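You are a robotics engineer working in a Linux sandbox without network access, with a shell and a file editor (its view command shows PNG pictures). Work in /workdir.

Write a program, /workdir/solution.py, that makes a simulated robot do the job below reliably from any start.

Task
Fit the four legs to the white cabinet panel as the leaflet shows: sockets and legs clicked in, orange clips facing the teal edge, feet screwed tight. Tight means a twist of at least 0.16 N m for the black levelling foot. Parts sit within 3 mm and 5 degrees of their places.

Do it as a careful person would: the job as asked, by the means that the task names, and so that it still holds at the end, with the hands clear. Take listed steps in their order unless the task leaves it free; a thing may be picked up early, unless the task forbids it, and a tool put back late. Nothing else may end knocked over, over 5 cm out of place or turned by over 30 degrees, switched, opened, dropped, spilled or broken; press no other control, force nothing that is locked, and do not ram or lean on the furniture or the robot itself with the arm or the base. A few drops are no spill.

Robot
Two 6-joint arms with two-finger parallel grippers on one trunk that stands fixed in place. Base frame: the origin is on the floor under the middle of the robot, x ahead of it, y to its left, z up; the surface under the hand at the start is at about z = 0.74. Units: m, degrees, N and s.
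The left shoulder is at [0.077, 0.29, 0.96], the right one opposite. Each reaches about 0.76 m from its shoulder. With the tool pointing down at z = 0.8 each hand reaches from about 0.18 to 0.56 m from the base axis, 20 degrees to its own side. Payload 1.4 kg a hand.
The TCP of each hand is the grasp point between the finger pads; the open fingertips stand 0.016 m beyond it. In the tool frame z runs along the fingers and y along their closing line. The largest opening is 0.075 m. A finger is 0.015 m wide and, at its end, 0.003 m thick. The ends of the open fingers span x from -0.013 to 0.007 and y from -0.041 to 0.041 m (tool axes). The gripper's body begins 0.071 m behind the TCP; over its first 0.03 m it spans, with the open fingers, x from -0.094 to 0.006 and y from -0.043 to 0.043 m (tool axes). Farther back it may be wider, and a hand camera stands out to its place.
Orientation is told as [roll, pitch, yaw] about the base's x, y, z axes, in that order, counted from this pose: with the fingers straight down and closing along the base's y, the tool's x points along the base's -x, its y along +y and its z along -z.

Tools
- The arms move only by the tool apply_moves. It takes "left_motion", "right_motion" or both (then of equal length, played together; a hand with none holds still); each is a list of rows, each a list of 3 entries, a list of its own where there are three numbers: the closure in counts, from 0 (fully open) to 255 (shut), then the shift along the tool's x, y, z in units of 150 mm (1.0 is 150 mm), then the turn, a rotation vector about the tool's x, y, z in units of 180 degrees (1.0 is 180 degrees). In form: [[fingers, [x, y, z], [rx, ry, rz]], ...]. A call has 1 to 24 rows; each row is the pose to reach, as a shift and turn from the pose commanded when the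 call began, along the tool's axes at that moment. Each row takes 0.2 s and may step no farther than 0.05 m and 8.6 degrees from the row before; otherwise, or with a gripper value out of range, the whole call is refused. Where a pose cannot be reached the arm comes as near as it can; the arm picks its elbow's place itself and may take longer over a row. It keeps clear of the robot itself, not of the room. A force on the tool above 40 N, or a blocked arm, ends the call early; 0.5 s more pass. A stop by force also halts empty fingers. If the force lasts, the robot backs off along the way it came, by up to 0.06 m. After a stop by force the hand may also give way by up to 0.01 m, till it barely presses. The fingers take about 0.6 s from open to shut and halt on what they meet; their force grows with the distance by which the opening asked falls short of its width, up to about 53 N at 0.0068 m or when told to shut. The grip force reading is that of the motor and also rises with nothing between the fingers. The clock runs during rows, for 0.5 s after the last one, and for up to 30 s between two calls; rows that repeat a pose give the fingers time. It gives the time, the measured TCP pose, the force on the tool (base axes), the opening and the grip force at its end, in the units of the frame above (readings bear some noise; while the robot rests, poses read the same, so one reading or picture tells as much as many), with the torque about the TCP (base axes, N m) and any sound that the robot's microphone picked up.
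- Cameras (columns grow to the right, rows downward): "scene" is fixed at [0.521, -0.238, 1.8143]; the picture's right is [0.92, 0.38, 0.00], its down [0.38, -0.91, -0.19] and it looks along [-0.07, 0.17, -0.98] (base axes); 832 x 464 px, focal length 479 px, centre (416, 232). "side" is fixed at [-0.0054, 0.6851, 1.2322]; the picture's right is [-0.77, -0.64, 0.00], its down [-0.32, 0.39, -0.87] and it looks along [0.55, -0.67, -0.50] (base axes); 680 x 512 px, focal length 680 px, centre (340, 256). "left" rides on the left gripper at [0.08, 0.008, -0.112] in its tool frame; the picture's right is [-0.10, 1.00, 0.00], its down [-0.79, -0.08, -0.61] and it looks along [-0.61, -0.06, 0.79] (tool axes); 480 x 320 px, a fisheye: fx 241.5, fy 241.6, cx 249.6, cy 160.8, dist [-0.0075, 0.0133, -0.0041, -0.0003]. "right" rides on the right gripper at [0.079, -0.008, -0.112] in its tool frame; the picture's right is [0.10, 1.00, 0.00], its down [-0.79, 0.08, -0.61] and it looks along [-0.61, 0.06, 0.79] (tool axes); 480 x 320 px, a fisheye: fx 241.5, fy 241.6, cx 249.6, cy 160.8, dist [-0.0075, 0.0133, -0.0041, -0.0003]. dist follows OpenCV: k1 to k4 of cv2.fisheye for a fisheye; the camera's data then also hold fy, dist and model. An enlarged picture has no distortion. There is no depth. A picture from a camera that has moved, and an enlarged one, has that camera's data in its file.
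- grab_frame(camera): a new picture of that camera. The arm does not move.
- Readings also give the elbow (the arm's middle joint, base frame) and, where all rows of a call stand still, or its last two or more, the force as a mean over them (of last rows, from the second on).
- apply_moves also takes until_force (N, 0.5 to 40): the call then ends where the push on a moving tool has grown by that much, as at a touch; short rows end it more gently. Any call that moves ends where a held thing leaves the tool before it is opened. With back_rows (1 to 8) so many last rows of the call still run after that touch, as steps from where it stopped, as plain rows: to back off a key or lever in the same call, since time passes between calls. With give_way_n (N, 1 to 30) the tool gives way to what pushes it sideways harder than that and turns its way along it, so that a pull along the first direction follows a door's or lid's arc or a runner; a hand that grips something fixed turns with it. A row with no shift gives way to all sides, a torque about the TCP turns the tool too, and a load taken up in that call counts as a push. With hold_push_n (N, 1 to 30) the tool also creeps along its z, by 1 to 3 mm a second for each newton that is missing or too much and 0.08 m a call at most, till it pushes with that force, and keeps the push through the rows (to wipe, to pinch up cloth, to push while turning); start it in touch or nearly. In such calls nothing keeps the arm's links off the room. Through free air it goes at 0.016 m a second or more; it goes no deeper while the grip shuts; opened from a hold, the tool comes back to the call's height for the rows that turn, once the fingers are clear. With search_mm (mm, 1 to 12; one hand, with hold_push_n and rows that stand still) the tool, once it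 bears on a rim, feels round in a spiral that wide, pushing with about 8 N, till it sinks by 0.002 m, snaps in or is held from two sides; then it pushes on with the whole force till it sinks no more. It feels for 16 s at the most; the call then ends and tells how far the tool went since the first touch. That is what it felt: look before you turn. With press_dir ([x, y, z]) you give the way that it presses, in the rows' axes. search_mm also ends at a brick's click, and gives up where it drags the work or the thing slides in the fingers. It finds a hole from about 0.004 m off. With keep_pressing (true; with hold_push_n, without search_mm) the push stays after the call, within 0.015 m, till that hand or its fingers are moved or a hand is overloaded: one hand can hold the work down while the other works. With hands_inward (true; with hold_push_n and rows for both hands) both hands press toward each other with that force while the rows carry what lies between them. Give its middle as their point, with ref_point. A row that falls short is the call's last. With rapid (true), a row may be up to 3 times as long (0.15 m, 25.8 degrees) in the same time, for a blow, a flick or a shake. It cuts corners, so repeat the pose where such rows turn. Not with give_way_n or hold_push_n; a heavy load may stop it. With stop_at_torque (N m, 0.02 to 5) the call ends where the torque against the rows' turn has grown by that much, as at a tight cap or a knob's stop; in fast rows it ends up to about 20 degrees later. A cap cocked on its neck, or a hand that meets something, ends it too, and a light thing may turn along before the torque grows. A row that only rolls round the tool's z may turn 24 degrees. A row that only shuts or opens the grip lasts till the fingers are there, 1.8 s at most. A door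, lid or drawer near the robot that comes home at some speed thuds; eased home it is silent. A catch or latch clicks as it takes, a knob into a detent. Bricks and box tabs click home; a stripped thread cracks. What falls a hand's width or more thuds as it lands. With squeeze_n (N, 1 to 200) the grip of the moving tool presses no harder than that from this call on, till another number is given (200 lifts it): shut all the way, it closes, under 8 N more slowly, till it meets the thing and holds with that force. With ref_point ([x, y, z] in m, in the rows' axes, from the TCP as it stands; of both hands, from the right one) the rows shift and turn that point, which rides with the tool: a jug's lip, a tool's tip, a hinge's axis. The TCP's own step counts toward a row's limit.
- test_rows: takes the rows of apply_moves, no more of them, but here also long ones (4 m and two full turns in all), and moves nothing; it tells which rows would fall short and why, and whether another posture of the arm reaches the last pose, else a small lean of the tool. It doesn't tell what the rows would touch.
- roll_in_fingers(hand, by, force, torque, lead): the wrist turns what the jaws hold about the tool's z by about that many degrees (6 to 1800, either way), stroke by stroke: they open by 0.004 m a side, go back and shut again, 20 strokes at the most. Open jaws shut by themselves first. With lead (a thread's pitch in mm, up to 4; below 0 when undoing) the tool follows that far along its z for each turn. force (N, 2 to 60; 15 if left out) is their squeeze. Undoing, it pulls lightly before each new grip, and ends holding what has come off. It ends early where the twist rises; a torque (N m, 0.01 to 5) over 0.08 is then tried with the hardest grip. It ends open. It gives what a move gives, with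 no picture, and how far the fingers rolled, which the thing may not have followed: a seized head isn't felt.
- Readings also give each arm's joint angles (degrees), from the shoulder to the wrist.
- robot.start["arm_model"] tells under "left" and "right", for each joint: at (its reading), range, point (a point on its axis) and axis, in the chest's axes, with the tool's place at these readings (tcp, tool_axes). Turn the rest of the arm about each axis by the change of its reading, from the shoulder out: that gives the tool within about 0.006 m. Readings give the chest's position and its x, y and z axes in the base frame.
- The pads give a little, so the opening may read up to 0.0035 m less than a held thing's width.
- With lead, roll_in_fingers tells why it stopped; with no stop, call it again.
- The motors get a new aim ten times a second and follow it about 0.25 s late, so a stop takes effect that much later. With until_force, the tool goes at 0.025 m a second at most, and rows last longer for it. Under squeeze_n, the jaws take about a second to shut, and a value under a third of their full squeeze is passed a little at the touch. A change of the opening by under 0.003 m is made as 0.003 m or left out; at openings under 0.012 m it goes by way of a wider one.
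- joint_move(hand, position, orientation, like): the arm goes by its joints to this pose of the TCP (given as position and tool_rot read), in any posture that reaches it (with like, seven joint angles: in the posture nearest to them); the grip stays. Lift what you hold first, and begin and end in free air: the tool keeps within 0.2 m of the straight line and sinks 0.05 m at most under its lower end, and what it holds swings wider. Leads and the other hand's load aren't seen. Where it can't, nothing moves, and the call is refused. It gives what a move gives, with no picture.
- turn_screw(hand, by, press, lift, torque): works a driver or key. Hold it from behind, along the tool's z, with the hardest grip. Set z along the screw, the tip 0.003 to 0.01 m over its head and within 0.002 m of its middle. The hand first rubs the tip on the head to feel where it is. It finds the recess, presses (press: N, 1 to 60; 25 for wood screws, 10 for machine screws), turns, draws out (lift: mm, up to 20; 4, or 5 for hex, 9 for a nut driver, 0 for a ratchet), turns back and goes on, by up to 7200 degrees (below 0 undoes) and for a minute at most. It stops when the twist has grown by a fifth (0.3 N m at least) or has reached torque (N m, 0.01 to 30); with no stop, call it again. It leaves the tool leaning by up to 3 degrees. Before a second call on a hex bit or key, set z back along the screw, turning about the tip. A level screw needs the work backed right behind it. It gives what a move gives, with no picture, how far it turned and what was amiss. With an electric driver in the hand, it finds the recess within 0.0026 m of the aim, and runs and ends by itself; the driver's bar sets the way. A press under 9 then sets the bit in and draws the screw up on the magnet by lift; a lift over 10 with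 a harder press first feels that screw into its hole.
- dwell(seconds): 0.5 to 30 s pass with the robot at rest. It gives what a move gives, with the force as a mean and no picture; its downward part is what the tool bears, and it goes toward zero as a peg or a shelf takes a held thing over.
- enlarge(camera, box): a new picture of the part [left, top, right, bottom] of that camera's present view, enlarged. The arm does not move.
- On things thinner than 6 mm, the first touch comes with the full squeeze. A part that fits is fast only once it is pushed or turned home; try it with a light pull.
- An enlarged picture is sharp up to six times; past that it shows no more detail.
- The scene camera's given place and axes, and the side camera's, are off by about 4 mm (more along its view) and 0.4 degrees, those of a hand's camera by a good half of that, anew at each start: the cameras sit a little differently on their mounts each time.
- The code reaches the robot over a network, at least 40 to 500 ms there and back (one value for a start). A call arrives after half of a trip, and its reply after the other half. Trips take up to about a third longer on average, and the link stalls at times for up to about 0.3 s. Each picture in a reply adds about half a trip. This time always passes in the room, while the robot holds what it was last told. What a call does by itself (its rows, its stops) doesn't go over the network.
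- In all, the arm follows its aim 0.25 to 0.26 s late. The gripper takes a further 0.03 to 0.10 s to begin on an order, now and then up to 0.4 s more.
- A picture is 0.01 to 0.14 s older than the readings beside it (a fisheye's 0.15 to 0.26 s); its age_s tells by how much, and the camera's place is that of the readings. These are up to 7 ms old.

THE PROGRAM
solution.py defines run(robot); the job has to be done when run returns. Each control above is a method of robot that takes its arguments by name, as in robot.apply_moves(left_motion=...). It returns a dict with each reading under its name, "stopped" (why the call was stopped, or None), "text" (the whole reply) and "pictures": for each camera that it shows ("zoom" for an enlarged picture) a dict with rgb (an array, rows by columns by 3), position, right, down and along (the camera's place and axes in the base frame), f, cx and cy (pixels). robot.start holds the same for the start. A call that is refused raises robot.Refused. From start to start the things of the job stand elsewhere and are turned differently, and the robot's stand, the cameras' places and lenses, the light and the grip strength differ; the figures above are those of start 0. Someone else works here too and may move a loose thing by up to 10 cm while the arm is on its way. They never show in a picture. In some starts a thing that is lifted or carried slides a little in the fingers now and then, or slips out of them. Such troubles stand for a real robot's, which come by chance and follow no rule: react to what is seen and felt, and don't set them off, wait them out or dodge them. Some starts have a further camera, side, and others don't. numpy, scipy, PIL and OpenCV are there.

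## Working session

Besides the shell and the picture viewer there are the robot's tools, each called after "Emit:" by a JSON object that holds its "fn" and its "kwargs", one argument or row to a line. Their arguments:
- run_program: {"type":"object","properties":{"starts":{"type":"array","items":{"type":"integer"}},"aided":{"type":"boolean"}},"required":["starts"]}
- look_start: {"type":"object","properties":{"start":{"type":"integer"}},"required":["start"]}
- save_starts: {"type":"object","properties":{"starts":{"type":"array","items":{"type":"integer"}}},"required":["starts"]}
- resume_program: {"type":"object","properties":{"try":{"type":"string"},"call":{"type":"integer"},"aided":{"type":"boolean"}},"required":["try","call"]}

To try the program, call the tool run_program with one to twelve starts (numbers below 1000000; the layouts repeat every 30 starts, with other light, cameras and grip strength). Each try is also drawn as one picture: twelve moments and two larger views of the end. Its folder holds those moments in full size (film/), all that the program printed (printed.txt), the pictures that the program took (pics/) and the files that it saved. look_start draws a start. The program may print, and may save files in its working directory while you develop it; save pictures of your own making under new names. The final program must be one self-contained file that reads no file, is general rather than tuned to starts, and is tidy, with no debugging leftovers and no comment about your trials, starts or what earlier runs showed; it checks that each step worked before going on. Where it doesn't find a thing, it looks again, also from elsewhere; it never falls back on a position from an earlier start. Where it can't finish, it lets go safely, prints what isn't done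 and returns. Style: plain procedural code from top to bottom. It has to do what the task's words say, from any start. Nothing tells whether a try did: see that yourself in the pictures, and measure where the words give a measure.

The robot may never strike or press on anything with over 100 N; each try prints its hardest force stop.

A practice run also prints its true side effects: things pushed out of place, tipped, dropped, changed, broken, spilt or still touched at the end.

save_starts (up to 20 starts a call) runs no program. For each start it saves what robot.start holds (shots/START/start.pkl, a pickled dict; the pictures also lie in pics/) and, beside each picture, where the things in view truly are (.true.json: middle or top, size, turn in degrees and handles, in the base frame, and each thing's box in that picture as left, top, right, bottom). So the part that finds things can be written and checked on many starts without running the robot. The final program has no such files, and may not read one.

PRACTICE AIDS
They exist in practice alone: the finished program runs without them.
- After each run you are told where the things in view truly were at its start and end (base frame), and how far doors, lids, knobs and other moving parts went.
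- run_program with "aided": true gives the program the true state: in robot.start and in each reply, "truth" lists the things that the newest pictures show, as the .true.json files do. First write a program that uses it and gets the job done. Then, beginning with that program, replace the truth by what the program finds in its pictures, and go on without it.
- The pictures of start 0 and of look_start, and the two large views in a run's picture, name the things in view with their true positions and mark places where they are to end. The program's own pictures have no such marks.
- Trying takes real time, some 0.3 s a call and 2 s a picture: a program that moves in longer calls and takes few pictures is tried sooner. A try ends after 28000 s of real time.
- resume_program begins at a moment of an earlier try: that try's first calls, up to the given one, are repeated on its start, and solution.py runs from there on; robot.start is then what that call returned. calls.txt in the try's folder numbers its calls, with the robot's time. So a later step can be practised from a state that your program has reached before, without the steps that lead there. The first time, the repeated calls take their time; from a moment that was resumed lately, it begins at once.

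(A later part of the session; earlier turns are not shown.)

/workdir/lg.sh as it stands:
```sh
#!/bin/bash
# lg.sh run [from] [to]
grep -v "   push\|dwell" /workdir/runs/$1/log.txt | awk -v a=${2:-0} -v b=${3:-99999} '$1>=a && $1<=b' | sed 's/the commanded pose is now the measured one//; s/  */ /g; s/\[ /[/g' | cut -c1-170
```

```bash
cd /workdir && ./lg.sh 037_start98 245 610 | grep -v " STEP\|survey\|in_hand\|sinks\|pressed\|snap"; echo; ./lg.sh 037_start127 190 512 | grep  "plan\|PRINT\|enters\|STEP"
```

```text
266 plan right 17.2 [679.5 -296.6 755.2] tilt 92 drag [-0. 10.] tool tilt 32
268 look_at share 0.74 found 170 moved [2.9 0.4 -2.8] 3deg err[4. -0.2 -3.6] tilt 92/90
283 PRINT Setback: the right hand is held up.
283 via persist > fit_part > drag > steer
294 plan left 5.2 [442.7 262. 755. ] tilt 92 stage [540. 170.]
297 look_at share 0.87 found 157 moved [3.7 1.6 -1.5] 1deg err[3.3 1.8 -2.4] tilt 91/90
304 shut 0.0311 tilt 1
314 plan left 1.1 [540. 220. 756.] tilt 90 
317 look_at share 0.74 found 146 moved [3.5 0.7 -0.8] 2deg err[2.4 1.8 -0.8] tilt 92/90
322 shut 0.0308 tilt 25
330 at_hole share 1.00 found 62 moved [-0.4 -0.7 -0.1] [0. 0. -0.] | socket 1.00 74 top [1. -0.4 1.1] tilt 0.9
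335 enters True [-1.4 -0.6 -5.3] tilt 64
342 at_hole share 1.00 found 12 moved [-0. -1.1 -0.2] [-0. 0. -0.2] | leg 0.74 83 top [-1.8 -1. -1.9] tilt 2.7
359 plan right 8.2 [680.2 -432.9 755.5] tilt 90 stage [480. -450.]
363 look_at share 0.73 found 156 moved [-1.2 -4.1 -0.8] 0deg err[-1. -4.9 -1.2] tilt 90/90
367 PRINT Setback: the right hand is held up.
367 via persist > fit_part > pick > steer
379 plan right 8.2 [680. -432.9 755.7] tilt 91 stage [520. -10.]
382 look_at share 0.75 found 155 moved [-2.1 -3.4 -0.2] 1deg err[-2. -4.2 -0.5] tilt 90/90
391 shut 0.0308 tilt 27
404 plan right 1.3 [520. -60. 774.] tilt 90 
406 look_at share 0.60 found 134 moved [-4.4 -2.1 0.2] 1deg err[-1.4 0. 0.2] tilt 89/90
410 shut 0.0308 tilt 21
416 at_hole share 0.00 found 1 moved [0. 0. 0.] [0. 0. -0.] | socket 0.18 30 top [-0.5 0.1 0.1] tilt 1.2
416 PRINT Setback: the socket does not stand in its place.
416 via persist > fit_part > insert > look_at_hole > see_fitted
432 plan right 1.1 [518.9 -58.6 772.9] tilt 89 
435 look_at share 0.74 found 156 moved [0.1 -1.2 1. ] 0deg err[-1.1 -1.7 -0.2] tilt 89/90
440 shut 0.0304 tilt 21
447 at_hole share 0.00 found 1 moved [0. 0. 0.] [0. 0. 0.] | socket 0.74 23 top [1.6 0.7 -0.1] tilt 0.8
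452 enters True [1. -2. -21.] tilt 68
459 at_hole share 1.00 found 37 moved [0.4 -1.7 0.6] [-0.2 -0.1 -0.1] | leg 0.63 143 top [-1.5 0.2 0.3] tilt 1.3
477 plan right 10.1 [683.2 -275.6 756. ] tilt 91 stage [570. -80.]
481 look_at share 0.42 found 153 moved [-3.7 -12.1 3.2] 3deg err[-4.4 -11.7 3.2] tilt 88/90
481 PRINT Setback: the leg is not where it was.
481 via persist > fit_part > pick > look_at
491 plan right 13.0 [683.1 -275.6 756. ] tilt 91 stage [630. -60.]
494 look_at share 0.46 found 153 moved [-4.2 -17.6 4.3] 2deg err[-5. -17.1 4.3] tilt 89/90
494 PRINT Setback: the leg is not where it was.
494 via persist > fit_part > pick > look_at
504 plan right 14.8 [683.1 -275.6 756.1] tilt 91 drag [-10. 0.2] tool tilt 43
508 look_at share 0.87 found 148 moved [1.2 -1.6 -2.2] 3deg err[0.4 -1.2 -2.2] tilt 88/90
538 plan right 8.8 [652.8 -275.8 755.6] tilt 91 stage [500. -130.]
541 look_at share 0.82 found 118 moved [-1.2 -3.7 -1.1] 2deg err[-1.3 -3.4 -1.5] tilt 89/90
550 shut 0.0304 tilt 27
559 plan left 0.7 [500. -80. 774.] tilt 90 
566 look_at share 0.91 found 64 moved [-4.7 -2.2 -0.4] 3deg err[-1.7 1.9 -0.4] tilt 87/90
570 shut 0.0304 tilt 42
577 at_hole share 1.00 found 23 moved [2.3 0.9 -0.1] [0. -0. 0.1] | socket 1.00 41 top [-0.5 -0.4 0.1] tilt 0.8
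581 enters True [-0.5 -0.2 -11.2] tilt 48
588 at_hole share 1.00 found 118 moved [-0.5 -0.5 0.2] [0.2 0.2 0. ] | leg 0.84 153 top [1.7 -1. 1.5] tilt 0.9
605 PRINT Setback: no leg can be reached.
605 via persist > fit_part > choose

200 STEP ('leg', 0) t 385
200 plan right 10.3 [178.7 -351.4 755.6] tilt 88 stage [280. 30.]
217 plan right 0.5 [280. -20. 774.] tilt 90 
232 enters True [-0.3 -0.9 -14.3] tilt 38
256 STEP ('leg', 1) t 486
256 plan right 1.1 [497.1 -204.8 755.6] tilt 87 
275 enters False [-0.1 -0.9 -1.4] tilt 74
281 enters False [0.2 -1.5 -0.9] tilt 74
287 enters False [0.1 0.1 -1.4] tilt 74
291 enters False [-0.2 0.5 -0.9] tilt 74
296 enters False [0.8 0.5 -1. ] tilt 74
305 enters False [-0.4 0.3 -1. ] tilt 74
311 enters False [-0.1 0.8 -1.1] tilt 74
315 enters False [-0. 0.2 -0.6] tilt 74
321 enters False [0.2 0.4 -1.1] tilt 74
326 enters False [-0.1 1.2 -0.8] tilt 74
330 enters False [0.7 -0.1 -0.7] tilt 74
336 enters False [0.2 -0.4 -1.1] tilt 74
341 enters False [0.1 0.6 -0.3] tilt 74
353 enters False [0. 0.6 -0.5] tilt 74
357 enters False [0.3 0.6 -0.9] tilt 74
362 enters False [-0.2 0.7 -0.9] tilt 74
366 enters False [0.8 -1. -0.6] tilt 74
370 enters False [0.3 -0.6 -1.1] tilt 74
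376 enters False [0.4 -0.2 -0.8] tilt 74
381 enters False [0.5 -1. -0.4] tilt 74
385 enters False [-0.1 -1.6 -1.3] tilt 74
389 enters False [0.6 -0.5 -0.5] tilt 74
393 enters False [-0.5 -0. -0.7] tilt 74
398 enters False [1.6 0.4 -0.2] tilt 74
399 PRINT Setback: the leg does not go in.
415 STEP ('leg', 1) t 748
415 plan left 1.3 [343.6 -38.7 772.7] tilt 91 
434 enters True [-0.7 -0.5 -19.6] tilt 68
458 STEP ('leg', 2) t 821
458 plan left 1.3 [251.1 370.3 755.8] tilt 88 
474 enters True [-0.8 0.6 -4.2] tilt 66
494 STEP ('leg', 3) t 877
510 PRINT Setback: no leg can be reached.
```

```bash
cd /workdir && wc -l src/*.py && cat src/a_core.py src/b_shapes.py
```

```text
   323 src/a_core.py
   120 src/b_shapes.py
   372 src/c_vision.py
   373 src/d_plan.py
   756 src/e_job.py
   167 src/z_dev.py
  2111 total
"""Fit four legs to the cabinet panel: sockets, legs, clips, feet.

Poses are 4 x 4 matrices in the base frame; lengths are in m and angles in rad.
"""
import cv2
import numpy as np
from scipy.optimize import least_squares
from scipy.spatial.transform import Rotation

DEG = np.pi / 180
TABLE, TABLE_WIDTH = 0.74, 0.794
UP = np.array([0.0, 0.0, 1.0])
HANDS = ("left", "right")

# What the program knows at present; run() fills these in.
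JOB = {}
ARM = {}


class Setback(Exception):
    """A step did not work out and has to be tried anew."""


# ---------------------------------------------------------------- poses

def shift(x=0.0, y=0.0, z=0.0):
    steps = np.stack(np.broadcast_arrays(x, y, z), -1)
    pose = np.tile(np.eye(4), steps.shape[:-1] + (1, 1))
    pose[..., :3, 3] = steps
    return pose


def spin(axis, angle):
    i, j = {"x": (1, 2), "y": (2, 0), "z": (0, 1)}[axis]
    pose = np.tile(np.eye(4), np.shape(angle) + (1, 1))
    pose[..., i, i] = pose[..., j, j] = np.cos(angle)
    pose[..., j, i] = np.sin(angle)
    pose[..., i, j] = -np.sin(angle)
    return pose


def pose_of(vector):
    """The pose for a shift and a rotation vector."""
    pose = shift(*vector[:3])
    pose[:3, :3] = Rotation.from_rotvec(vector[3:]).as_matrix()
    return pose


def vector_of(pose):
    return np.concatenate([pose[..., :3, 3], Rotation.from_matrix(pose[..., :3, :3]).as_rotvec()], -1)


def inverse(pose):
    return np.linalg.inv(pose)


def carry(pose, points):
    """Points given in a frame, seen from outside it."""
    return np.asarray(points) @ np.swapaxes(pose[..., :3, :3], -1, -2) + (
        pose[..., None, :3, 3] if np.ndim(points) > 1 else pose[..., :3, 3])


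def length(vectors):
    return np.linalg.norm(vectors, axis=-1)


def unit(vectors):
    return vectors / np.maximum(length(vectors), 1e-12)[..., None]


def wrap(angle):
    return (angle + np.pi) % (2 * np.pi) - np.pi


def heading(pose):
    return np.arctan2(pose[1, 0], pose[0, 0])


def pointing(azimuth, tilt):
    """Fingers down, then swung toward the azimuth by tilt, which lowers the hand's camera."""
    return spin("z", azimuth) @ spin("y", np.pi - tilt)


# ---------------------------------------------------------------- the arms

SHOULDER = {"left": np.array([0.06, 0.3, 0.96]), "right": np.array([0.06, -0.3, 0.96])}
SHOULDER_LINK, UPPER_ARM, FOREARM, WRIST_LINK, ELBOW_BEND = 0.02, 0.264, 0.2523, 0.074, 13.76 * DEG
TOOL = shift(0.044, 0, 0.1663)
JOINT_AXES = (2, 1, 1, 1, 0, 2)
JOINT_LOW = np.array([-140, -84, 24, -85, -85, -115]) * DEG
JOINT_HIGH = np.array([140, 114, 171, 85, 85, 115]) * DEG
LINK_MASS = np.array([1.47, 0.98, 0.47, 0.4, 0.7])
STIFFNESS = np.array([80.0, 80.0, 80.0, 10.0, 10.0, 10.0])
SAG = np.array([0.03, 0.03, 0.1, 0.28, 0.25, 0.2]) * DEG
FRICTION = np.array([0.12, 0.38, 0.3, 0.28, 0.2, 0.17]) * DEG
# Spread of an arm's errors: joint zeros, sag, place of the shoulder, place of the camera.
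ERROR_SPREAD = np.concatenate([
    np.array([1, 1, 1, 4, 2, 4]) * DEG, np.array([0.001, 0.02, 0.04, 0.08, 0.08, 0.001]) * DEG,
    [0.015, 0.01, 0.01, 0.5 * DEG, DEG, 0.01 * DEG], [0.002, 0.002, 0.004], [0.25 * DEG] * 3])
FULL_GAP = 0.075


def links(hand, q):
    """The frames of the six joints and of the tool."""
    q = np.moveaxis(q, -1, 0)
    steps = [shift(*SHOULDER[hand]) @ spin("z", q[0]), shift(SHOULDER_LINK) @ spin("y", q[1]),
             shift(z=UPPER_ARM) @ spin("y", q[2] - ELBOW_BEND), shift(z=FOREARM) @ spin("y", q[3] + ELBOW_BEND),
             shift(z=WRIST_LINK) @ spin("x", q[4]), spin("z", q[5]), TOOL]
    frames = [steps[0]]
    for step in steps[1:]:
        frames.append(frames[-1] @ step)
    return np.stack(frames, -3)


def joints(hand, tool):
    """Joint angles for tool poses; out of reach, the elbow comes out straight and so beyond its range."""
    x, y, z = np.moveaxis((tool @ inverse(TOOL))[..., :3, 3] - SHOULDER[hand], -1, 0)
    pan = np.arctan2(y, x)
    turned = spin("z", -pan) @ tool
    pitch = np.arctan2(turned[..., 0, 2], turned[..., 2, 2]) % (2 * np.pi)
    wrist = spin("y", -pitch) @ turned
    out, up = np.hypot(x, y) - SHOULDER_LINK - WRIST_LINK * np.sin(pitch), z - WRIST_LINK * np.cos(pitch)
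    elbow = np.arccos(np.clip((out**2 + up**2 - UPPER_ARM**2 - FOREARM**2) / (2 * UPPER_ARM * FOREARM), -1, 1))
    lift = np.arctan2(out, up) - np.arctan2(FOREARM * np.sin(elbow), UPPER_ARM + FOREARM * np.cos(elbow))
    return np.stack([pan, lift, elbow + ELBOW_BEND, pitch - lift - elbow - ELBOW_BEND,
                     np.arctan2(-wrist[..., 1, 2], wrist[..., 2, 2]),
                     np.arctan2(-wrist[..., 0, 1], wrist[..., 0, 0])], -1)


def slack(q):
    """How far the joints are from the ends of their ranges."""
    return np.minimum(q - JOINT_LOW, JOINT_HIGH - q).min(-1)


def torques(frames, point, force):
    """Joint torques from a force at a point."""
    axes = np.stack([frames[..., j, :3, axis] for j, axis in enumerate(JOINT_AXES)], -2)
    return (axes * np.cross(point[..., None, :] - frames[..., :6, :3, 3], force)).sum(-1)


def sag(hand, q, errors):
    frames = links(hand, q)
    at, tool = frames[..., :3, 3], frames[..., 5, :, :]
    middles = [(at[..., k, :] + at[..., k + 1, :]) / 2 for k in (1, 2, 3)]
    middles += [carry(tool, (0, 0, 0.02)), carry(tool, (0.012, 0, 0.08))]
    load = sum(torques(frames, middle, -9.81 * mass * UP) * (np.arange(6) <= k + 1)
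               for k, (middle, mass) in enumerate(zip(middles, LINK_MASS)))
    return load * (SAG + errors[6:12])


def mount(hand, errors):
    return shift(*SHOULDER[hand]) @ pose_of(errors[12:18]) @ shift(*-SHOULDER[hand])


def true_links(hand, q, errors=None):
    """Where the arm truly is when its motors read q."""
    errors = ARM[hand]["errors"] if errors is None else errors
    return mount(hand, errors) @ links(hand, q + errors[:6] + sag(hand, q, errors))


def motor_angles(hand, tool, force=None, point=(0, 0, 0)):
    """What to tell the motors so that the tool truly gets there and presses with that force at that point of it.

    For a pose out of reach, all angles lie far beyond their ranges.
    """
    errors = ARM[hand]["errors"]
    q = joints(hand, inverse(mount(hand, errors)) @ tool)
    aim = q - errors[:6] - sag(hand, q, errors)
    if force is not None:
        frames = links(hand, q)
        aim += torques(frames, carry(frames[..., 6, :, :], point), force) * (1 / STIFFNESS + SAG)
    return np.where(q[..., 2:3] > ELBOW_BEND + 1e-6, aim, -np.pi)


# ---------------------------------------------------------------- talking to the robot

def ask(control, **arguments):
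    """Call the robot and keep its latest readings and what it heard."""
    reply = getattr(JOB["robot"], control)(**arguments)
    if "left_position" in reply:
        JOB["readings"] = reply
    JOB["snaps"] += "snap" in str(reply.get("heard", ""))
    return reply


def reading(hand, name):
    return np.array(JOB["readings"][f"{hand}_{name}"])


def read_pose(hand):
    pose = shift(*reading(hand, "position"))
    pose[:3, :3] = Rotation.from_euler("xyz", reading(hand, "tool_rot"), degrees=True).as_matrix()
    return pose @ pointing(0, 0)


def read_angles(hand):
    return joints(hand, read_pose(hand))


def tool_pose(hand):
    return true_links(hand, read_angles(hand))[6]


def small_steps(hand, waypoints, pace):
    """Joint angles, one set a row, along straight lines in joint space through the waypoints."""
    rows, last = [], ARM[hand]["aim"]
    for q in waypoints:
        poses = links(hand, np.linspace(last, q, 13))[:, 6]
        moves = vector_of(inverse(poses[:-1]) @ poses[1:])
        count = 12 * max(length(moves[:, :3]).max() / 0.047, length(moves[:, 3:]).max() / (8.2 * DEG)) / pace
        rows += list(np.linspace(last, q, max(int(np.ceil(count)), 1) + 1)[1:])
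        last = q
    return rows


def drive(hand, waypoints, pace=1.0, rest=0, **options):
    """Move through the waypoints (motor angles). Returns why the arm stopped early, or None."""
    arm = ARM[hand]
    if slack(np.array(waypoints)).min() < -30 * DEG:
        raise Setback(f"the {hand} arm does not reach there")
    todo = small_steps(hand, np.clip(waypoints, JOINT_LOW, JOINT_HIGH), pace)
    todo += todo[-1:] * rest
    while todo:
        moves = vector_of(inverse(links(hand, arm["aim"])[6]) @ links(hand, np.array(todo[:24]))[:, 6])
        count = int(np.argmax(np.append(length(moves[:, 3:]) > 170 * DEG, True)))
        rows = [[arm["fingers"], (move[:3] / 0.15).tolist(), (move[3:] / np.pi).tolist()] for move in moves[:count]]
        reply = ask("apply_moves", **{hand + "_motion": rows}, **options)
        trouble = reply["stopped"] or next((key for key in reply if "out of reach" in key), None)
        if trouble:
            # The aim that rows count from is now unknown, so set it anew.
            joint_move(hand, np.clip(read_angles(hand), JOINT_LOW + DEG / 4, JOINT_HIGH - DEG / 4))
            return trouble
        arm["aim"], todo = todo[count - 1], todo[count:]
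    return None


def move(hand, waypoints, pace=1.0, rest=0):
    trouble = drive(hand, waypoints, pace, rest)
    if trouble:
        raise Setback(f"the {hand} arm stopped: {trouble}")


def set_fingers(hand, gap):
    """Open to that gap, or with 0 shut with the full force."""
    counts = int(round(255 * (1 - gap / FULL_GAP)))
    if counts != ARM[hand]["fingers"]:
        ARM[hand]["fingers"] = counts
        drive(hand, [ARM[hand]["aim"]], rest=3)


def gap_of(hand):
    return float(reading(hand, "finger_gap"))


def joint_move(hand, q):
    pose = links(hand, q)[6]
    angles = Rotation.from_matrix((pose @ pointing(0, 0))[:3, :3]).as_euler("xyz", degrees=True)
    reply = ask("joint_move", hand=hand, position=pose[:3, 3].tolist(), orientation=angles.tolist())
    ARM[hand]["aim"] = read_angles(hand) if reply["stopped"] else q


# ---------------------------------------------------------------- pictures

def camera_pose(picture):
    pose = shift(*picture["position"])
    pose[:3, :3] = np.array([picture["right"], picture["down"], picture["along"]]).T
    return pose


def view_of(picture, pose):
    return {"rgb": np.asarray(picture["rgb"], np.float32), "pose": pose, "f": picture["f"],
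            "centre": np.array([picture["cx"], picture["cy"]]), "hidden": []}


def project(view, points):
    seen = carry(inverse(view["pose"]), points)
    return seen[..., :2] / np.maximum(seen[..., 2:], 1e-3) * view["f"] + view["centre"]


def sample(image, pixels):
    """Image values at pixel positions of shape (rows, columns, 2)."""
    pixels = (pixels - 0.5).astype(np.float32)
    return cv2.remap(image, pixels[..., 0], pixels[..., 1], cv2.INTER_LINEAR, borderMode=cv2.BORDER_REPLICATE)


def within(view, pixels, margin=2):
    return ((pixels > margin) & (pixels < np.array(view["rgb"].shape[1::-1]) - margin)).all(-1)


def scene_view(box=None):
    if box is None:
        picture = ask("grab_frame", camera="scene")["pictures"]["scene"]
    else:
        picture = ask("enlarge", camera="scene", box=[int(round(edge)) for edge in box])["pictures"]["zoom"]
    return view_of(picture, shift(z=JOB["scene_lift"]) @ camera_pose(picture))


def fisheye_pixels(hand, tool, points):
    lens = ARM[hand]["lens"]
    seen = carry(inverse(tool @ ARM[hand]["camera"]), points)
    return unit(seen[..., :2]) * np.arctan2(length(seen[..., :2]), seen[..., 2])[..., None] * lens[0] + lens[1:]


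def hand_view(hand, points, margin=8):
    """An enlarged picture from the hand's camera that takes in these points, taken with the arm at rest."""
    arm = ARM[hand]
    for _ in range(4):
        tool = tool_pose(hand)
        pixels = fisheye_pixels(hand, tool, points)
        low = np.clip(pixels.min(0) - margin, (70, 0), (350, 240))
        high = np.clip(pixels.max(0) + margin, low + 80, (430, 320))
        picture = ask("enlarge", camera=hand, box=[int(edge) for edge in (*low, *high)])["pictures"]["zoom"]
        on_camera = inverse(read_pose(hand) @ arm["camera"]) @ camera_pose(picture)
        if length(on_camera[:3, 3]) < 0.003:
            break
        ask("dwell", seconds=1.0)
    view = view_of(picture, tool @ arm["camera"] @ pose_of(arm["errors"][18:]) @ on_camera)
    view["on_camera"] = on_camera
    for side in (-1, 1):
        finger = [(x, side * (gap_of(hand) / 2 + y), z) for x, z, thick in FINGER for y in (-0.002, thick + 0.002)]
        view["hidden"].append(project(view, carry(tool, finger)))
    view["hidden"].append(project(view, carry(tool, box_corners(GRIPPER_BODY))))
    return view


# ---------------------------------------------------------------- shapes

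# Tubes round the z axis: inner radius, outer radius, bottom, top. Boxes: two opposite corners.
TUBES = {
    "socket": [(0, 0.0073, 0, 0.012), (0, 0.0275, 0.012, 0.016), (0.0175, 0.0217, 0.016, 0.040)],
    "leg": [(0, 0.016, 0, 0.064), (0, 0.0155, 0.064, 0.100)],
    "clip": [(0.0168, 0.022, 0, 0.016)],
    "foot": [(0.0168, 0.021, 0, 0.024), (0, 0.0278, 0.024, 0.034)],
    "shoulder": [(0, 0.06, -0.1, 0.065)],
    "mast": [(0, 0.06, 0.8, 1.8)],
}
BOXES = {
    "clip": [((0.021, -0.006, 0, 0.036, 0.006, 0.016)), ((0.036, -0.022, 0, 0.040, 0.022, 0.016))],
    "panel": [(-0.12, -0.15, -0.018, 0.126, 0.15, 0)],
    "rack": [(-0.032, -0.078, -0.016, 0.032, 0.078, 0)],
    "leaflet": [(0, -0.21, -0.02, 0.3, 0.21, 0)],
    "beam": [(-0.08, -0.43, 0.80, 0.165, 0.43, 0.872)],
    "table": [(-2, -2, -1, 2, 2, 0)],
    "cabinet": [(0.1, -1, -0.5, 1.2, -0.015, 0.185)],
}
BODY = [{"kind": "beam", "pose": np.eye(4)}, {"kind": "mast", "pose": np.eye(4)}] + [
    {"kind": "shoulder", "pose": shift(*SHOULDER[hand])} for hand in HANDS]
HEIGHT = {"socket": 0.040, "leg": 0.100, "clip": 0.016, "foot": 0.034, "panel": 0}
NEEDED = {"socket": 4, "leg": 4, "clip": 2, "foot": 4}
PITCH = 0.004
# The tilts at which a part can come to rest.
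RESTS = {"socket": (0, 29, 104, 180), "leg": (90, 0), "clip": (0,), "foot": (0, 74, 180)}
# The panel's frame lies in the middle of its white top, with x toward the teal edge.
PANEL_TOP = TABLE + 0.018
HOLES = np.array([(x, y, 0) for x in (-0.075, 0.075) for y in (-0.105, 0.105)])
# Corners of a finger in the tool frame: x, z and its thickness there.
FINGER = ((0.008, 0.018, 0.003), (-0.009, 0.018, 0.003), (0.008, -0.072, 0.024), (-0.094, -0.052, 0.024))
FINGERTIP = np.array([(x, y, 0.016) for x in (-0.008, 0.007) for y in (-0.003, 0.003)])
GRIPPER_BODY = (-0.1, -0.06, -0.105, 0.012, 0.06, -0.069)


def circle(radius, z, count):
    angles = np.arange(count) * 2 * np.pi / count
    return np.stack([radius * np.cos(angles), radius * np.sin(angles), np.full(count, z)], -1)


def box_corners(box):
    return np.array([(box[i], box[j], box[k]) for i in (0, 3) for j in (1, 4) for k in (2, 5)])


def hull_points(kind, count=12):
    """Points that span a thing."""
    rings = [circle(outer, z, count) for _, outer, *ends in TUBES.get(kind, []) for z in ends]
    return np.concatenate(rings + [box_corners(box) for box in BOXES.get(kind, [])])


def outline(thing):
    return carry(thing["pose"], hull_points(thing["kind"]))


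def middle(kind, pose):
    return carry(pose, (0, 0, HEIGHT[kind] / 2))


def distance(kind, points):
    """How far points in a thing's own frame lie outside it."""
    radius, z = np.hypot(points[..., 0], points[..., 1]), points[..., 2]
    excesses = [np.stack([np.maximum(radius - outer, (inner or -1) - radius), np.maximum(low - z, z - high)], -1)
                for inner, outer, low, high in TUBES.get(kind, [])]
    excesses += [np.maximum(np.array(box[:3]) - points, points - box[3:]) for box in BOXES.get(kind, [])]
    return np.min([length(np.maximum(excess, 0)) + np.minimum(excess.max(-1), 0) for excess in excesses], 0)


def first_hit(kind, eye, rays):
    """How far unit rays from the eye go till they meet a thing, in its own frame."""
    rays = np.where(np.abs(rays) < 1e-9, 1e-9, rays)
    flat = (rays[:, :2] ** 2).sum(1)
    nearest = -rays[:, :2] @ eye[:2] / flat
    passing = eye[:2] @ eye[:2] - nearest**2 * flat
    hits = []
    for inner, outer, low, high in TUBES.get(kind, []):
        bore, body = (np.sqrt(np.maximum(radius**2 - passing, 0) / flat) for radius in (inner, outer - 5e-5))
        ends = (np.array([[low + 5e-5], [high - 5e-5]]) - eye[2]) / rays[:, 2]
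        enter, leave = np.maximum(ends.min(0), nearest - body), np.minimum(ends.max(0), nearest + body)
        enter = np.where(np.abs(enter - nearest) < bore, nearest + bore, enter)
        hits.append(np.where(enter < leave, enter, np.inf))
    for box in BOXES.get(kind, []):
        ends = (np.reshape(box, (2, 1, 3)) + [[[5e-5]], [[-5e-5]]] - eye) / rays
        enter, leave = ends.min(0).max(1), ends.max(0).min(1)
        hits.append(np.where(enter < leave, enter, np.inf))
    return np.min(hits, 0)


def lines(ends, spacing):
    """Points and directions along straight edges."""
    points, ways = [], []
    for start, end in np.array(ends, float).reshape(-1, 2, 3):
        count = max(int(length(end - start) / spacing), 1)
        points.append(start + (end - start) * (np.arange(count)[:, None] + 0.5) / count)
        ways.append(np.tile(unit(end - start), (count, 1)))
    return points, ways


def edges(kind, eye, spacing):
    """Points and directions along a thing's sharp edges and, as seen from the eye, its round sides."""
    if kind == "panel":
        corners = [(-0.12, -0.15, 0), (0.12, -0.15, 0), (0.12, 0.15, 0), (-0.12, 0.15, 0)]
        points, ways = lines([(corners[k - 1], corners[k]) for k in range(4)], spacing)
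        ring = circle(0.0077, 0, 20)
        return points + [hole + ring for hole in HOLES], ways + [unit(np.cross(ring, UP))] * 4
    ends, rings = [], []
    for inner, outer, low, high in TUBES.get(kind, []):
        rings += [circle(radius, z, int(2 * np.pi * radius / spacing))
                  for radius in (inner, outer) for z in (low, high)
                  if radius and not any(other[1] > outer and z in other[2:] for other in TUBES[kind])]
        for side in (-1, 1):
            angle = np.arctan2(eye[1], eye[0]) + side * np.arccos(outer / max(length(eye[:2]), outer))
            ends += [(outer * np.cos(angle), outer * np.sin(angle), z) for z in (low, high)]
    for box in BOXES.get(kind, []):
        corners = box_corners(box)
        ends += [corners[n] for k in range(8) for bit in (1, 2, 4) if not k & bit for n in (k, k + bit)]
    points, ways = lines(ends, spacing)
    return points + rings, ways + [unit(np.cross(UP, ring)) for ring in rings]
```

```bash
cd /workdir && cat src/d_plan.py
```

```text
# ---------------------------------------------------------------- keeping clear

# Balls that stand for a part in the hand: x, y, z, radius.
PART_BALLS = {
    "socket": [(0, 0, 0.02, 0.028)],
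    "leg": [(0, 0, z, 0.018) for z in (0.012, 0.037, 0.063, 0.088)],
    "clip": [(0, 0, 0.008, 0.023), (0.036, -0.015, 0.008, 0.012), (0.036, 0.015, 0.008, 0.012)],
    "foot": [(0, 0, 0.02, 0.028)],
}
# Balls along the arm: the link, then x, y, z, radius.
ARM_BALLS = np.array([(2, 0, 0, 0.1, 0.045), (2, 0, 0, 0.18, 0.042), (3, 0, 0, 0, 0.042), (4, 0, 0, 0, 0.04),
                      (4, -0.036, 0, 0, 0.032), (5, 0, 0, 0.04, 0.035)])


def hand_balls(gap):
    """Balls that fill the gripper and its camera: x, y, z in the tool frame, radius, and the room it should have."""
    balls = []
    for count, z in enumerate((0.0145, 0.006, -0.006, -0.02, -0.036, -0.05), 2):
        radius = np.interp(z, (-0.055, 0.016), (0.011, 0.0015))
        front = np.interp(z, (-0.052, 0.016), (-0.094, -0.007))
        balls += [(x, side * (gap / 2 + radius), z, radius, 0.0042 - 0.08 * z)
                  for x in np.linspace(front + 1.4 * radius, 0.006 - radius, count) for side in (-1, 1)]
    balls += [(x, y, -0.077, 0.016, 0.009) for x in (-0.08, -0.056, -0.032, -0.008) for y in (-0.029, 0, 0.029)]
    balls += [(x, y, -0.1, 0.016, 0.011) for x in (-0.08, -0.044, -0.008) for y in (-0.029, 0.029)]
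    balls += [(x, 0, -0.125, 0.013, 0.01) for x in (0.01, 0.033, 0.056)]
    camera = carry(shift(0.086, 0, -0.117) @ spin("y", -38 * DEG), box_corners((-0.008, -0.016, -0.008, 0.008, 0.016, 0.008)))
    return np.array(balls + [(*corner, 0.006, 0.009) for corner in camera])


def obstacles(part=None):
    """All things but this part, which may be one that is only thought to be elsewhere."""
    own = part and part.get("was", part)
    return [thing for thing in JOB["fixtures"] + JOB["loose"] + JOB["fitted"] + [JOB["panel"]] if thing is not own]


def distance_to(things, points):
    """How far each point is from the nearest of the things, up to 0.1 m."""
    flat = points.reshape(-1, 3)
    nearest = np.full(len(flat), 0.1)
    for thing in things:
        hull = carry(thing["pose"], hull_points(thing["kind"]))
        near = np.arange(len(flat))
        for axis in (2, 1, 0):
            values = flat[near, axis]
            near = near[(values > hull[:, axis].min() - 0.07) & (values < hull[:, axis].max() + 0.07)]
        if len(near):
            nearest[near] = np.minimum(nearest[near], distance(thing["kind"], carry(inverse(thing["pose"]), flat[near])))
    return nearest.reshape(points.shape[:-1])


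def in_sight(eye, points):
    """Which of the points nothing hides from the eye."""
    hits = [first_hit(thing["kind"], carry(inverse(thing["pose"]), eye), unit(points - eye) @ thing["pose"][:3, :3])
            for thing in JOB["fixtures"] + JOB["fitted"]]
    return np.min(np.where(np.greater(hits, 0), hits, np.inf), 0) > length(points - eye) - 0.005


def ball_places(frames, balls):
    """Where these balls of the hand and those of the arm lie, for each set of frames."""
    arm = [carry(frames[:, int(ball[0])], ball[1:4])[:, None] for ball in ARM_BALLS]
    return np.concatenate([carry(frames[:, 6], balls[:, :3])] + arm, 1)


def clearances(hand, q, balls, things):
    """For each row of motor angles, the room round each of these balls and of the arm's, and what it should be.

    The robot guards its own body by the motors' angles, wherever the hand truly is, so both count there.
    """
    frames = true_links(hand, q)
    points = ball_places(frames, balls)
    room = np.minimum(distance_to(things, points), distance_to(BODY, ball_places(links(hand, q), balls)) - 0.005)
    for link, size in ((1, UPPER_ARM), (2, FOREARM)):
        local = carry(inverse(frames[:, link]), points[:, :len(balls)])
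        local[..., 2] -= np.clip(local[..., 2], 0, size)
        room[:, :len(balls)] = np.minimum(room[:, :len(balls)], length(local) - 0.042)
    return room - np.append(balls[:, 3], ARM_BALLS[:, 4]), np.append(balls[:, 4], [0.012] * len(ARM_BALLS))


def rate(hand, tools, gap, things, ways=((0, 0),), costs=0.0):
    """Add to the costs of tool poses for tight places and joints; inf rules a pose out.

    Each pose is tried raised and drawn back along the fingers by each pair of lengths in ways.
    """
    flat = tools.reshape(-1, 4, 4)
    worst = np.where(np.isfinite(costs) & (tools[..., 2, 2] < 0.2), 0, np.inf).ravel()
    for up, back in ways:
        alive = np.flatnonzero(np.isfinite(worst))
        q = motor_angles(hand, shift(z=up) @ flat[alive] @ shift(z=-back))
        worst[alive[slack(q) < 0]] = np.inf
        alive, q = alive[slack(q) >= 0], q[slack(q) >= 0]
        room, wanted = clearances(hand, q, hand_balls(gap), things)
        ease = (room / wanted).min(1)
        cost = 6 * np.maximum(1.3 - ease, 0) ** 2 + 2 * np.maximum(1 - slack(q) / (12 * DEG), 0) ** 2
        fits = (room > (0.4 - 0.04 * JOB["setbacks"]) * wanted - 0.0008).all(1)
        worst[alive] = np.maximum(worst[alive], np.where(fits, cost, np.inf))
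    return costs + worst.reshape(tools.shape[:-2])


def route(hand, start, goal, gap, held, margin=0.025):
    """Waypoints from start to goal (motor angles) that keep the margin from all things, or None."""
    balls, things = hand_balls(gap), obstacles()
    if held:
        extra = np.array(PART_BALLS[held["kind"]])
        balls = np.vstack([balls, np.c_[carry(held["grip"], extra[:, :3]), extra[:, 3], extra[:, 3]]])
    ends = np.array([start, goal])
    at_ends = clearances(hand, ends, balls, things)[0].min(1)

    def is_clear(q):
        moved = vector_of((inverse(links(hand, ends)[:, None, 6]) @ links(hand, q)[:, 6]).reshape(-1, 4, 4))
        away = (length(moved[:, :3]) + 0.1 * length(moved[:, 3:])).reshape(2, -1)
        need = np.minimum((at_ends[:, None] - 0.002 + 0.15 * away).min(0), margin)
        return clearances(hand, q, balls, things)[0].min(1) > need

    known = {}

    def is_open(first, second):
        key = first.tobytes() + second.tobytes()
        if key not in known:
            known[key] = is_clear(np.linspace(first, second, int(np.abs(second - first).max() / 0.04) + 4)[1:-1]).all()
        return known[key]

    if is_open(start, goal):
        return [goal]
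    vias = [start + share * (goal - start) - (0, back, fold, 0, 0, 0) for share in (0, 0.15, 0.5, 0.85, 1)
            for back in (0.12, 0.25, 0.45, 0.7) for fold in (-0.25, 0, 0.15)]
    vias = np.vstack([vias, ends.repeat(40, 0) + JOB["chance"].normal((0, -0.2, 0, 0, 0, 0), 0.2, (80, 6))])
    vias = vias[slack(vias) > 0]
    vias = vias[is_clear(vias)]
    weights = np.array([1, 1, 1, 0.5, 0.4, 0.25])
    lengths = length((vias - start) * weights)[:, None] + length((vias[:, None] - vias) * weights) + length(
        (vias - goal) * weights) - 0.15 * np.eye(len(vias))
    for first, second in zip(*np.unravel_index(np.argsort(lengths, axis=None), lengths.shape)):
        way = [start, vias[first], vias[second], goal]
        if all(is_open(way[k], way[k + 1]) for k in (0, 2, 1)):
            return way[1:]
        if len(known) > 400:
            break
    return None


# ---------------------------------------------------------------- choosing grips

WIDTH = {"socket": 0.044, "leg": 0.032, "clip": 0.044, "foot": 0.0556}
OPENING = {"socket": 0.060, "leg": 0.041, "clip": 0.060, "foot": 0.072}
# Heights of a part's lower end over the panel: where it meets its hole or leg, and where it then comes to rest.
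RIM = {"socket": 0.0, "leg": 0.028, "clip": 0.105, "foot": 0.105}
SEAT = {"socket": -0.012, "leg": 0.005, "clip": 0.028, "foot": 0.096}
HOVER, LIFT, DRAG = 0.045, 0.018, 0.055


def grips(kind, awkward=False):
    """Tool poses in a part's frame, by the turn about its axis and the style of grip, and what each costs.

    A style is a tilt from the axis, a height on it, and how far the tool stays short of it.
    """
    styles = []
    for tilt in np.arange(-90, 91, 3.75 if awkward and kind != "leg" else 7.5) * DEG:
        tip = 0.008 * np.cos(tilt) + 0.007 * abs(np.sin(tilt))
        height, short = {"socket": (0.02 + tip, 0.008), "clip": (0.004 + tip, 0.008), "foot": (0.029, 0.004),
                         "leg": (0.078, 0.007)}[kind]
        styles.append((tilt, height, short, 0 if kind == "leg" else 0.6 * tilt**2))
        if awkward and kind != "leg" and abs(tilt) > 30 * DEG:
            styles.append((tilt, height, 0.013, 2 + 0.6 * tilt**2))
    if awkward and kind == "leg":
        styles += [(side * tilt * DEG, height, short, 300 * (short - 0.007) + 1) for side in (-1, 1)
                   for tilt in range(45, 150, 15) for height in (0.015, 0.05, 0.085) for short in (0.007, 0.011, 0.0145)]
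    tilt, height, short, costs = np.array(styles).T
    azimuth = np.arange(0, 360, 7.5 if awkward else 10)[:, None] * DEG
    tools = shift(z=height) @ spin("z", azimuth) @ pointing(0, tilt) @ shift(z=-short)
    balls = hand_balls(WIDTH[kind] + 0.005)
    tried = tools if kind == "clip" else tools[:1]
    fits = (distance(kind, carry(tried, balls[:, :3])) - balls[:, 3]).min(-1) > 0.0015
    return tools, np.where(fits, costs, np.inf) + 0 * azimuth


def seat(kind, hole):
    return JOB["panel"]["pose"] @ shift(*HOLES[hole]) @ shift(z=SEAT[kind])


def strain(hand, tools, force):
    """The cost of pressing down with that force, by how far the soft joints have to be wound up.

    The robot refuses an aim that lies in its own body, even if the hand never gets there.
    """
    wound = motor_angles(hand, tools, -force * UP)
    cost = (np.abs(wound - motor_angles(hand, tools)).max(-1) / (13 * DEG)) ** 4
    room = clearances(hand, wound.reshape(-1, 6), hand_balls(0.04)[-35:], [])[0].min(1).reshape(cost.shape)
    return np.where((slack(wound) > -2 * DEG) & (room > 0.008), np.minimum(cost, 4), 5)


def placing_costs(hand, kind, hole, tools, costs=0.0):
    """The costs of putting a part in at this hole, for tool poses given in its frame."""
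    tools, top = seat(kind, hole) @ tools, RIM[kind] - SEAT[kind] + 0.03
    ways = [(up, 0) for up in np.linspace(0, top, int(top / 0.03) + 2)]
    costs = rate(hand, tools, OPENING[kind], obstacles(), ways, costs)
    return costs + (strain(hand, tools, 24) if kind == "socket" else 1 - tools[..., 2, 2] ** 2)


def picking_costs(hand, part, tools, costs=0.0):
    """The costs of taking a part up or putting it down, for tool poses given in its frame."""
    tools, gap, things = part["pose"] @ tools, OPENING[part["kind"]], obstacles(part)
    costs = np.where(tools[..., 2, 2] < -0.4, costs, np.inf)
    costs = rate(hand, tools, gap, things + [part], ((0, 0), (0, 0.02), (0, HOVER)), costs)
    return np.maximum(costs, rate(hand, tools, gap, things, ((LIFT, 0), (LIFT, 0.03)), usable(costs)))


def usable(costs):
    return np.where(np.isinf(costs), np.inf, 0.0)


def turned_freely(kind, costs):
    """A round part may be put down with any turn about its axis."""
    return costs if kind == "clip" else costs.min(0)


def tilt_of(pose):
    return np.arccos(np.clip(pose[2, 2], -1, 1)) / DEG


def free_spots(part):
    """The part in poses in which it could be put down for a new grip, at the roomiest spots near the arms."""
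    kind = part["kind"]
    points = np.stack(np.meshgrid(np.arange(0.26, 0.62, 0.02), np.arange(-0.5, 0.5, 0.02), TABLE + 0.02), -1)
    points = points.reshape(-1, 3)[on_table(points.reshape(-1, 3), 0.07)]
    on_panel = np.abs(carry(inverse(JOB["panel"]["pose"]), points)[:, :2] / (0.06, 0.09)).max(1) < 1
    things = [thing for thing in obstacles(part) if thing["kind"] not in ("table", "panel")]
    room = np.where(on_panel, distance_to(things, points + 0.02 * UP), distance_to(things + [JOB["panel"]], points))
    merits = np.where(room > (0.058 if kind == "leg" else 0.046), np.minimum(room, 0.07), -np.inf)
    merits -= 0.05 * length(points[:, :2] - (0.38, 0)) + JOB["chance"].uniform(0, 0.005, len(points))
    spots = []
    while np.isfinite(merits.max()) and len(spots) < 6:
        spots.append(points[merits.argmax()])
        merits[length(points - spots[-1]) < 0.08] = -np.inf
    tilts = (90,) if kind == "leg" else [tilt for tilt in RESTS[kind] if tilt < tilt_of(part["pose"]) + 20]
    return [{"kind": kind, "pose": resting(kind, spot, tilt, azimuth * DEG)} for spot in spots for tilt in tilts
            for azimuth in (range(0, 360, 45) if tilt or kind == "clip" else [0])]


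def best_of(costs):
    """The least of the costs, with a little chance in it so that a second try goes another way, and its index."""
    costs = costs + JOB["chance"].uniform(0, 0.02 + 0.3 * JOB["setbacks"], costs.shape)
    return costs.min(), np.unravel_index(costs.argmin(), costs.shape)


def misses_at(part):
    """How often a part has been missed at this place."""
    return sum(length(middle(part["kind"], part["pose"]) - point) < 0.02 for point in JOB["misses"])


def pick_options(parts, awkward):
    """Each hand on each of the parts, with the costs of its grips; doubtful parts cost more."""
    options = []
    for part in parts:
        doubt = 3 * misses_at(part) + 2 * (part.get("merit", 99) < 30)
        options += [(hand, part, picking_costs(hand, part, *grips(part["kind"], awkward)) + doubt) for hand in HANDS]
    return [option for option in options if np.isfinite(option[2]).any()]


def staging_plans(options, placing):
    """Plans to put one of the parts down where a better grip can be had; placing holds the costs from then on."""
    plans = []
    for hand in HANDS:
        mine = [option for option in options if option[0] == hand]
        if not mine:
            continue
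        kind = mine[0][1]["kind"]
        (tools, costs), (plain_tools, plain_costs) = grips(kind, True), grips(kind)
        easiest = turned_freely(kind, np.min([option[2] for option in mine], 0))
        for spot in free_spots(mine[0][1]):
            level = np.abs((spot["pose"] @ tools)[..., 2, 1]) < (0.1 if tilt_of(spot["pose"]) > 60 else 0.5)
            worthwhile = level & (easiest < easiest.min() + 4)
            putting = turned_freely(kind, picking_costs(hand, spot, tools, np.where(worthwhile, 0, np.inf)))
            if np.isfinite(putting).any():
                onward = min(picking_costs(other, spot, plain_tools, plain_costs + placing[other]).min() for other in HANDS)
                onward = 4 + min(onward, 30 + tilt_of(spot["pose"]) / 10)
                plans += [{"cost": best_of(picking + putting + onward)[0], "hand": hand, "part": part, "tools": tools,
                           "costs": costs + putting, "spot": spot} for _, part, picking in mine]
    return plans


def hardship(part):
    """The cost of the easiest grip in which a part can be taken up."""
    return min(picking_costs(hand, part, *grips(part["kind"], True)).min() for hand in HANDS)


def remoteness(part):
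    """The cost of a part's place, by its distance from the shoulders and the grips that it leaves."""
    reach = min(length(middle(part["kind"], part["pose"]) - SHOULDER[hand]) for hand in HANDS)
    return 60 * max(reach - 0.6, 0) + min(hardship(part), 12)


def drag_ways(part):
    """The best directions in which to draw a part to a better place, with their costs. A leg goes along or across."""
    kind, axis, present = part["kind"], part["pose"][:3, 2], remoteness(part)
    things = [thing for thing in obstacles(part) if thing["kind"] != "table"]
    ways = []
    for way in carry(spin("z", np.arctan2(axis[1], axis[0])), circle(1, 0, 4 if kind == "leg" else 12)):
        halfway, moved = (dict(part, pose=shift(*step * way) @ part["pose"], was=part) for step in (DRAG / 2, DRAG))
        end, cost = middle(kind, moved["pose"]), remoteness(moved)
        room = distance_to(things, np.array([outline(halfway), outline(moved)])).min()
        if on_table(end, 0.025) and cost <= present:
            ways.append((cost + 250 * max(0.012 - room, 0) + 2 * ~in_sight(JOB["scene_eye"], end[None])[0], way))
    return sorted(ways, key=lambda way: way[0])[:4]


def drag_plans(part):
    """Plans to draw a part out of an awkward place with the shut fingertips: on a foot, in a clip or behind the rest."""
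    kind, chance, count = part["kind"], JOB["chance"], 15000
    centre, things, plans = middle(kind, part["pose"]), obstacles(part), []
    on_top = kind == "foot" and abs(part["pose"][2, 2]) > 0.9
    if kind == "leg" and not 60 < tilt_of(part["pose"]) < 120:
        return []
    for way_cost, way in drag_ways(part):
        back = ((centre - outline(part)) @ way).max()
        behind = (0, 0) if on_top else (0, 0.012) if kind == "clip" else (back, back + 0.022)
        heights = (centre[2] + 0.021,) * 2 if on_top else (support(centre)[0] + 0.003, centre[2] + 0.002)
        tips = centre - way * chance.uniform(*behind, (count, 1))
        tips[:, 2] = chance.uniform(*heights, count)
        tilts = chance.uniform(0, 68, count) * DEG
        tools = shift(*tips.T) @ pointing(chance.uniform(-90, 90, count) * DEG, tilts)
        tools = tools @ spin("z", chance.uniform(-120, 120, count) * DEG)
        corners = FINGERTIP[carry(tools, FINGERTIP)[..., 2].argmin(1)]
        tools = tools @ shift(*-corners.T)
        nearer = shift(*way * (0 if on_top or kind == "clip" else 0.005))
        for hand in HANDS:
            costs = rate(hand, tools, 0, things + [part], ((0, 0), (0.015, 0), (0.03, 0), (0.02, HOVER)),
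                         tilts**2 + 150 * (tips[:, 2] - tips[:, 2].min()))
            for change, others in ((nearer, things + [part]), (shift(*DRAG * way), things)):
                costs = rate(hand, change @ tools, 0, others, ((0, 0), (0.03, 0)), costs)
            if np.isfinite(costs).any():
                cost, index = best_of(costs)
                plans.append({"cost": 10 + (way_cost + cost) / 2, "hand": hand, "part": part, "tool": tools[index],
                              "way": way, "fingertip": corners[index] if on_top else None})
    return plans


def plans_for(parts, kind, hole):
    """Plans for getting one of these parts to the hole, or at least nearer to it."""
    plans, placing = [], {}

    def least():
        return min((plan["cost"] for plan in plans), default=np.inf)

    for awkward in (False, True):
        if least() < 7:
            break
        tools, costs = grips(kind, awkward)
        options = pick_options(parts, awkward)
        if awkward and kind == "leg":
            break
        placing[awkward] = {hand: turned_freely(kind, placing_costs(hand, kind, hole, tools, usable(costs)))
                            for hand in HANDS}
        for hand, part, picking in options:
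            way = length(part["pose"][:2, 3] - seat(kind, hole)[:2, 3])
            plans.append({"cost": best_of(picking + placing[awkward][hand] + way)[0], "hand": hand, "part": part,
                          "tools": tools, "costs": costs + placing[awkward][hand]})
    if least() > 7:
        plans += staging_plans(options, placing[False])
    if least() > 12:
        plans += [plan for part in parts for plan in drag_plans(part)]
    return [plan for plan in plans if np.isfinite(plan["cost"])]


def choose(kind, hole):
    """The best plan for this hole. A part that is hard to get at goes first, before more stands in its way."""
    parts = [part for part in JOB["loose"] if part["kind"] == kind]
    hard = [part for part in parts if part.get("merit", 99) > 30 and hardship(part) > 4]
    plans = hard and JOB["setbacks"] < 6 and plans_for(hard, kind, hole) or plans_for(parts, kind, hole)
    if not plans:
        raise Setback(f"no {kind} can be reached")
    return min(plans, key=lambda plan: plan["cost"])
```

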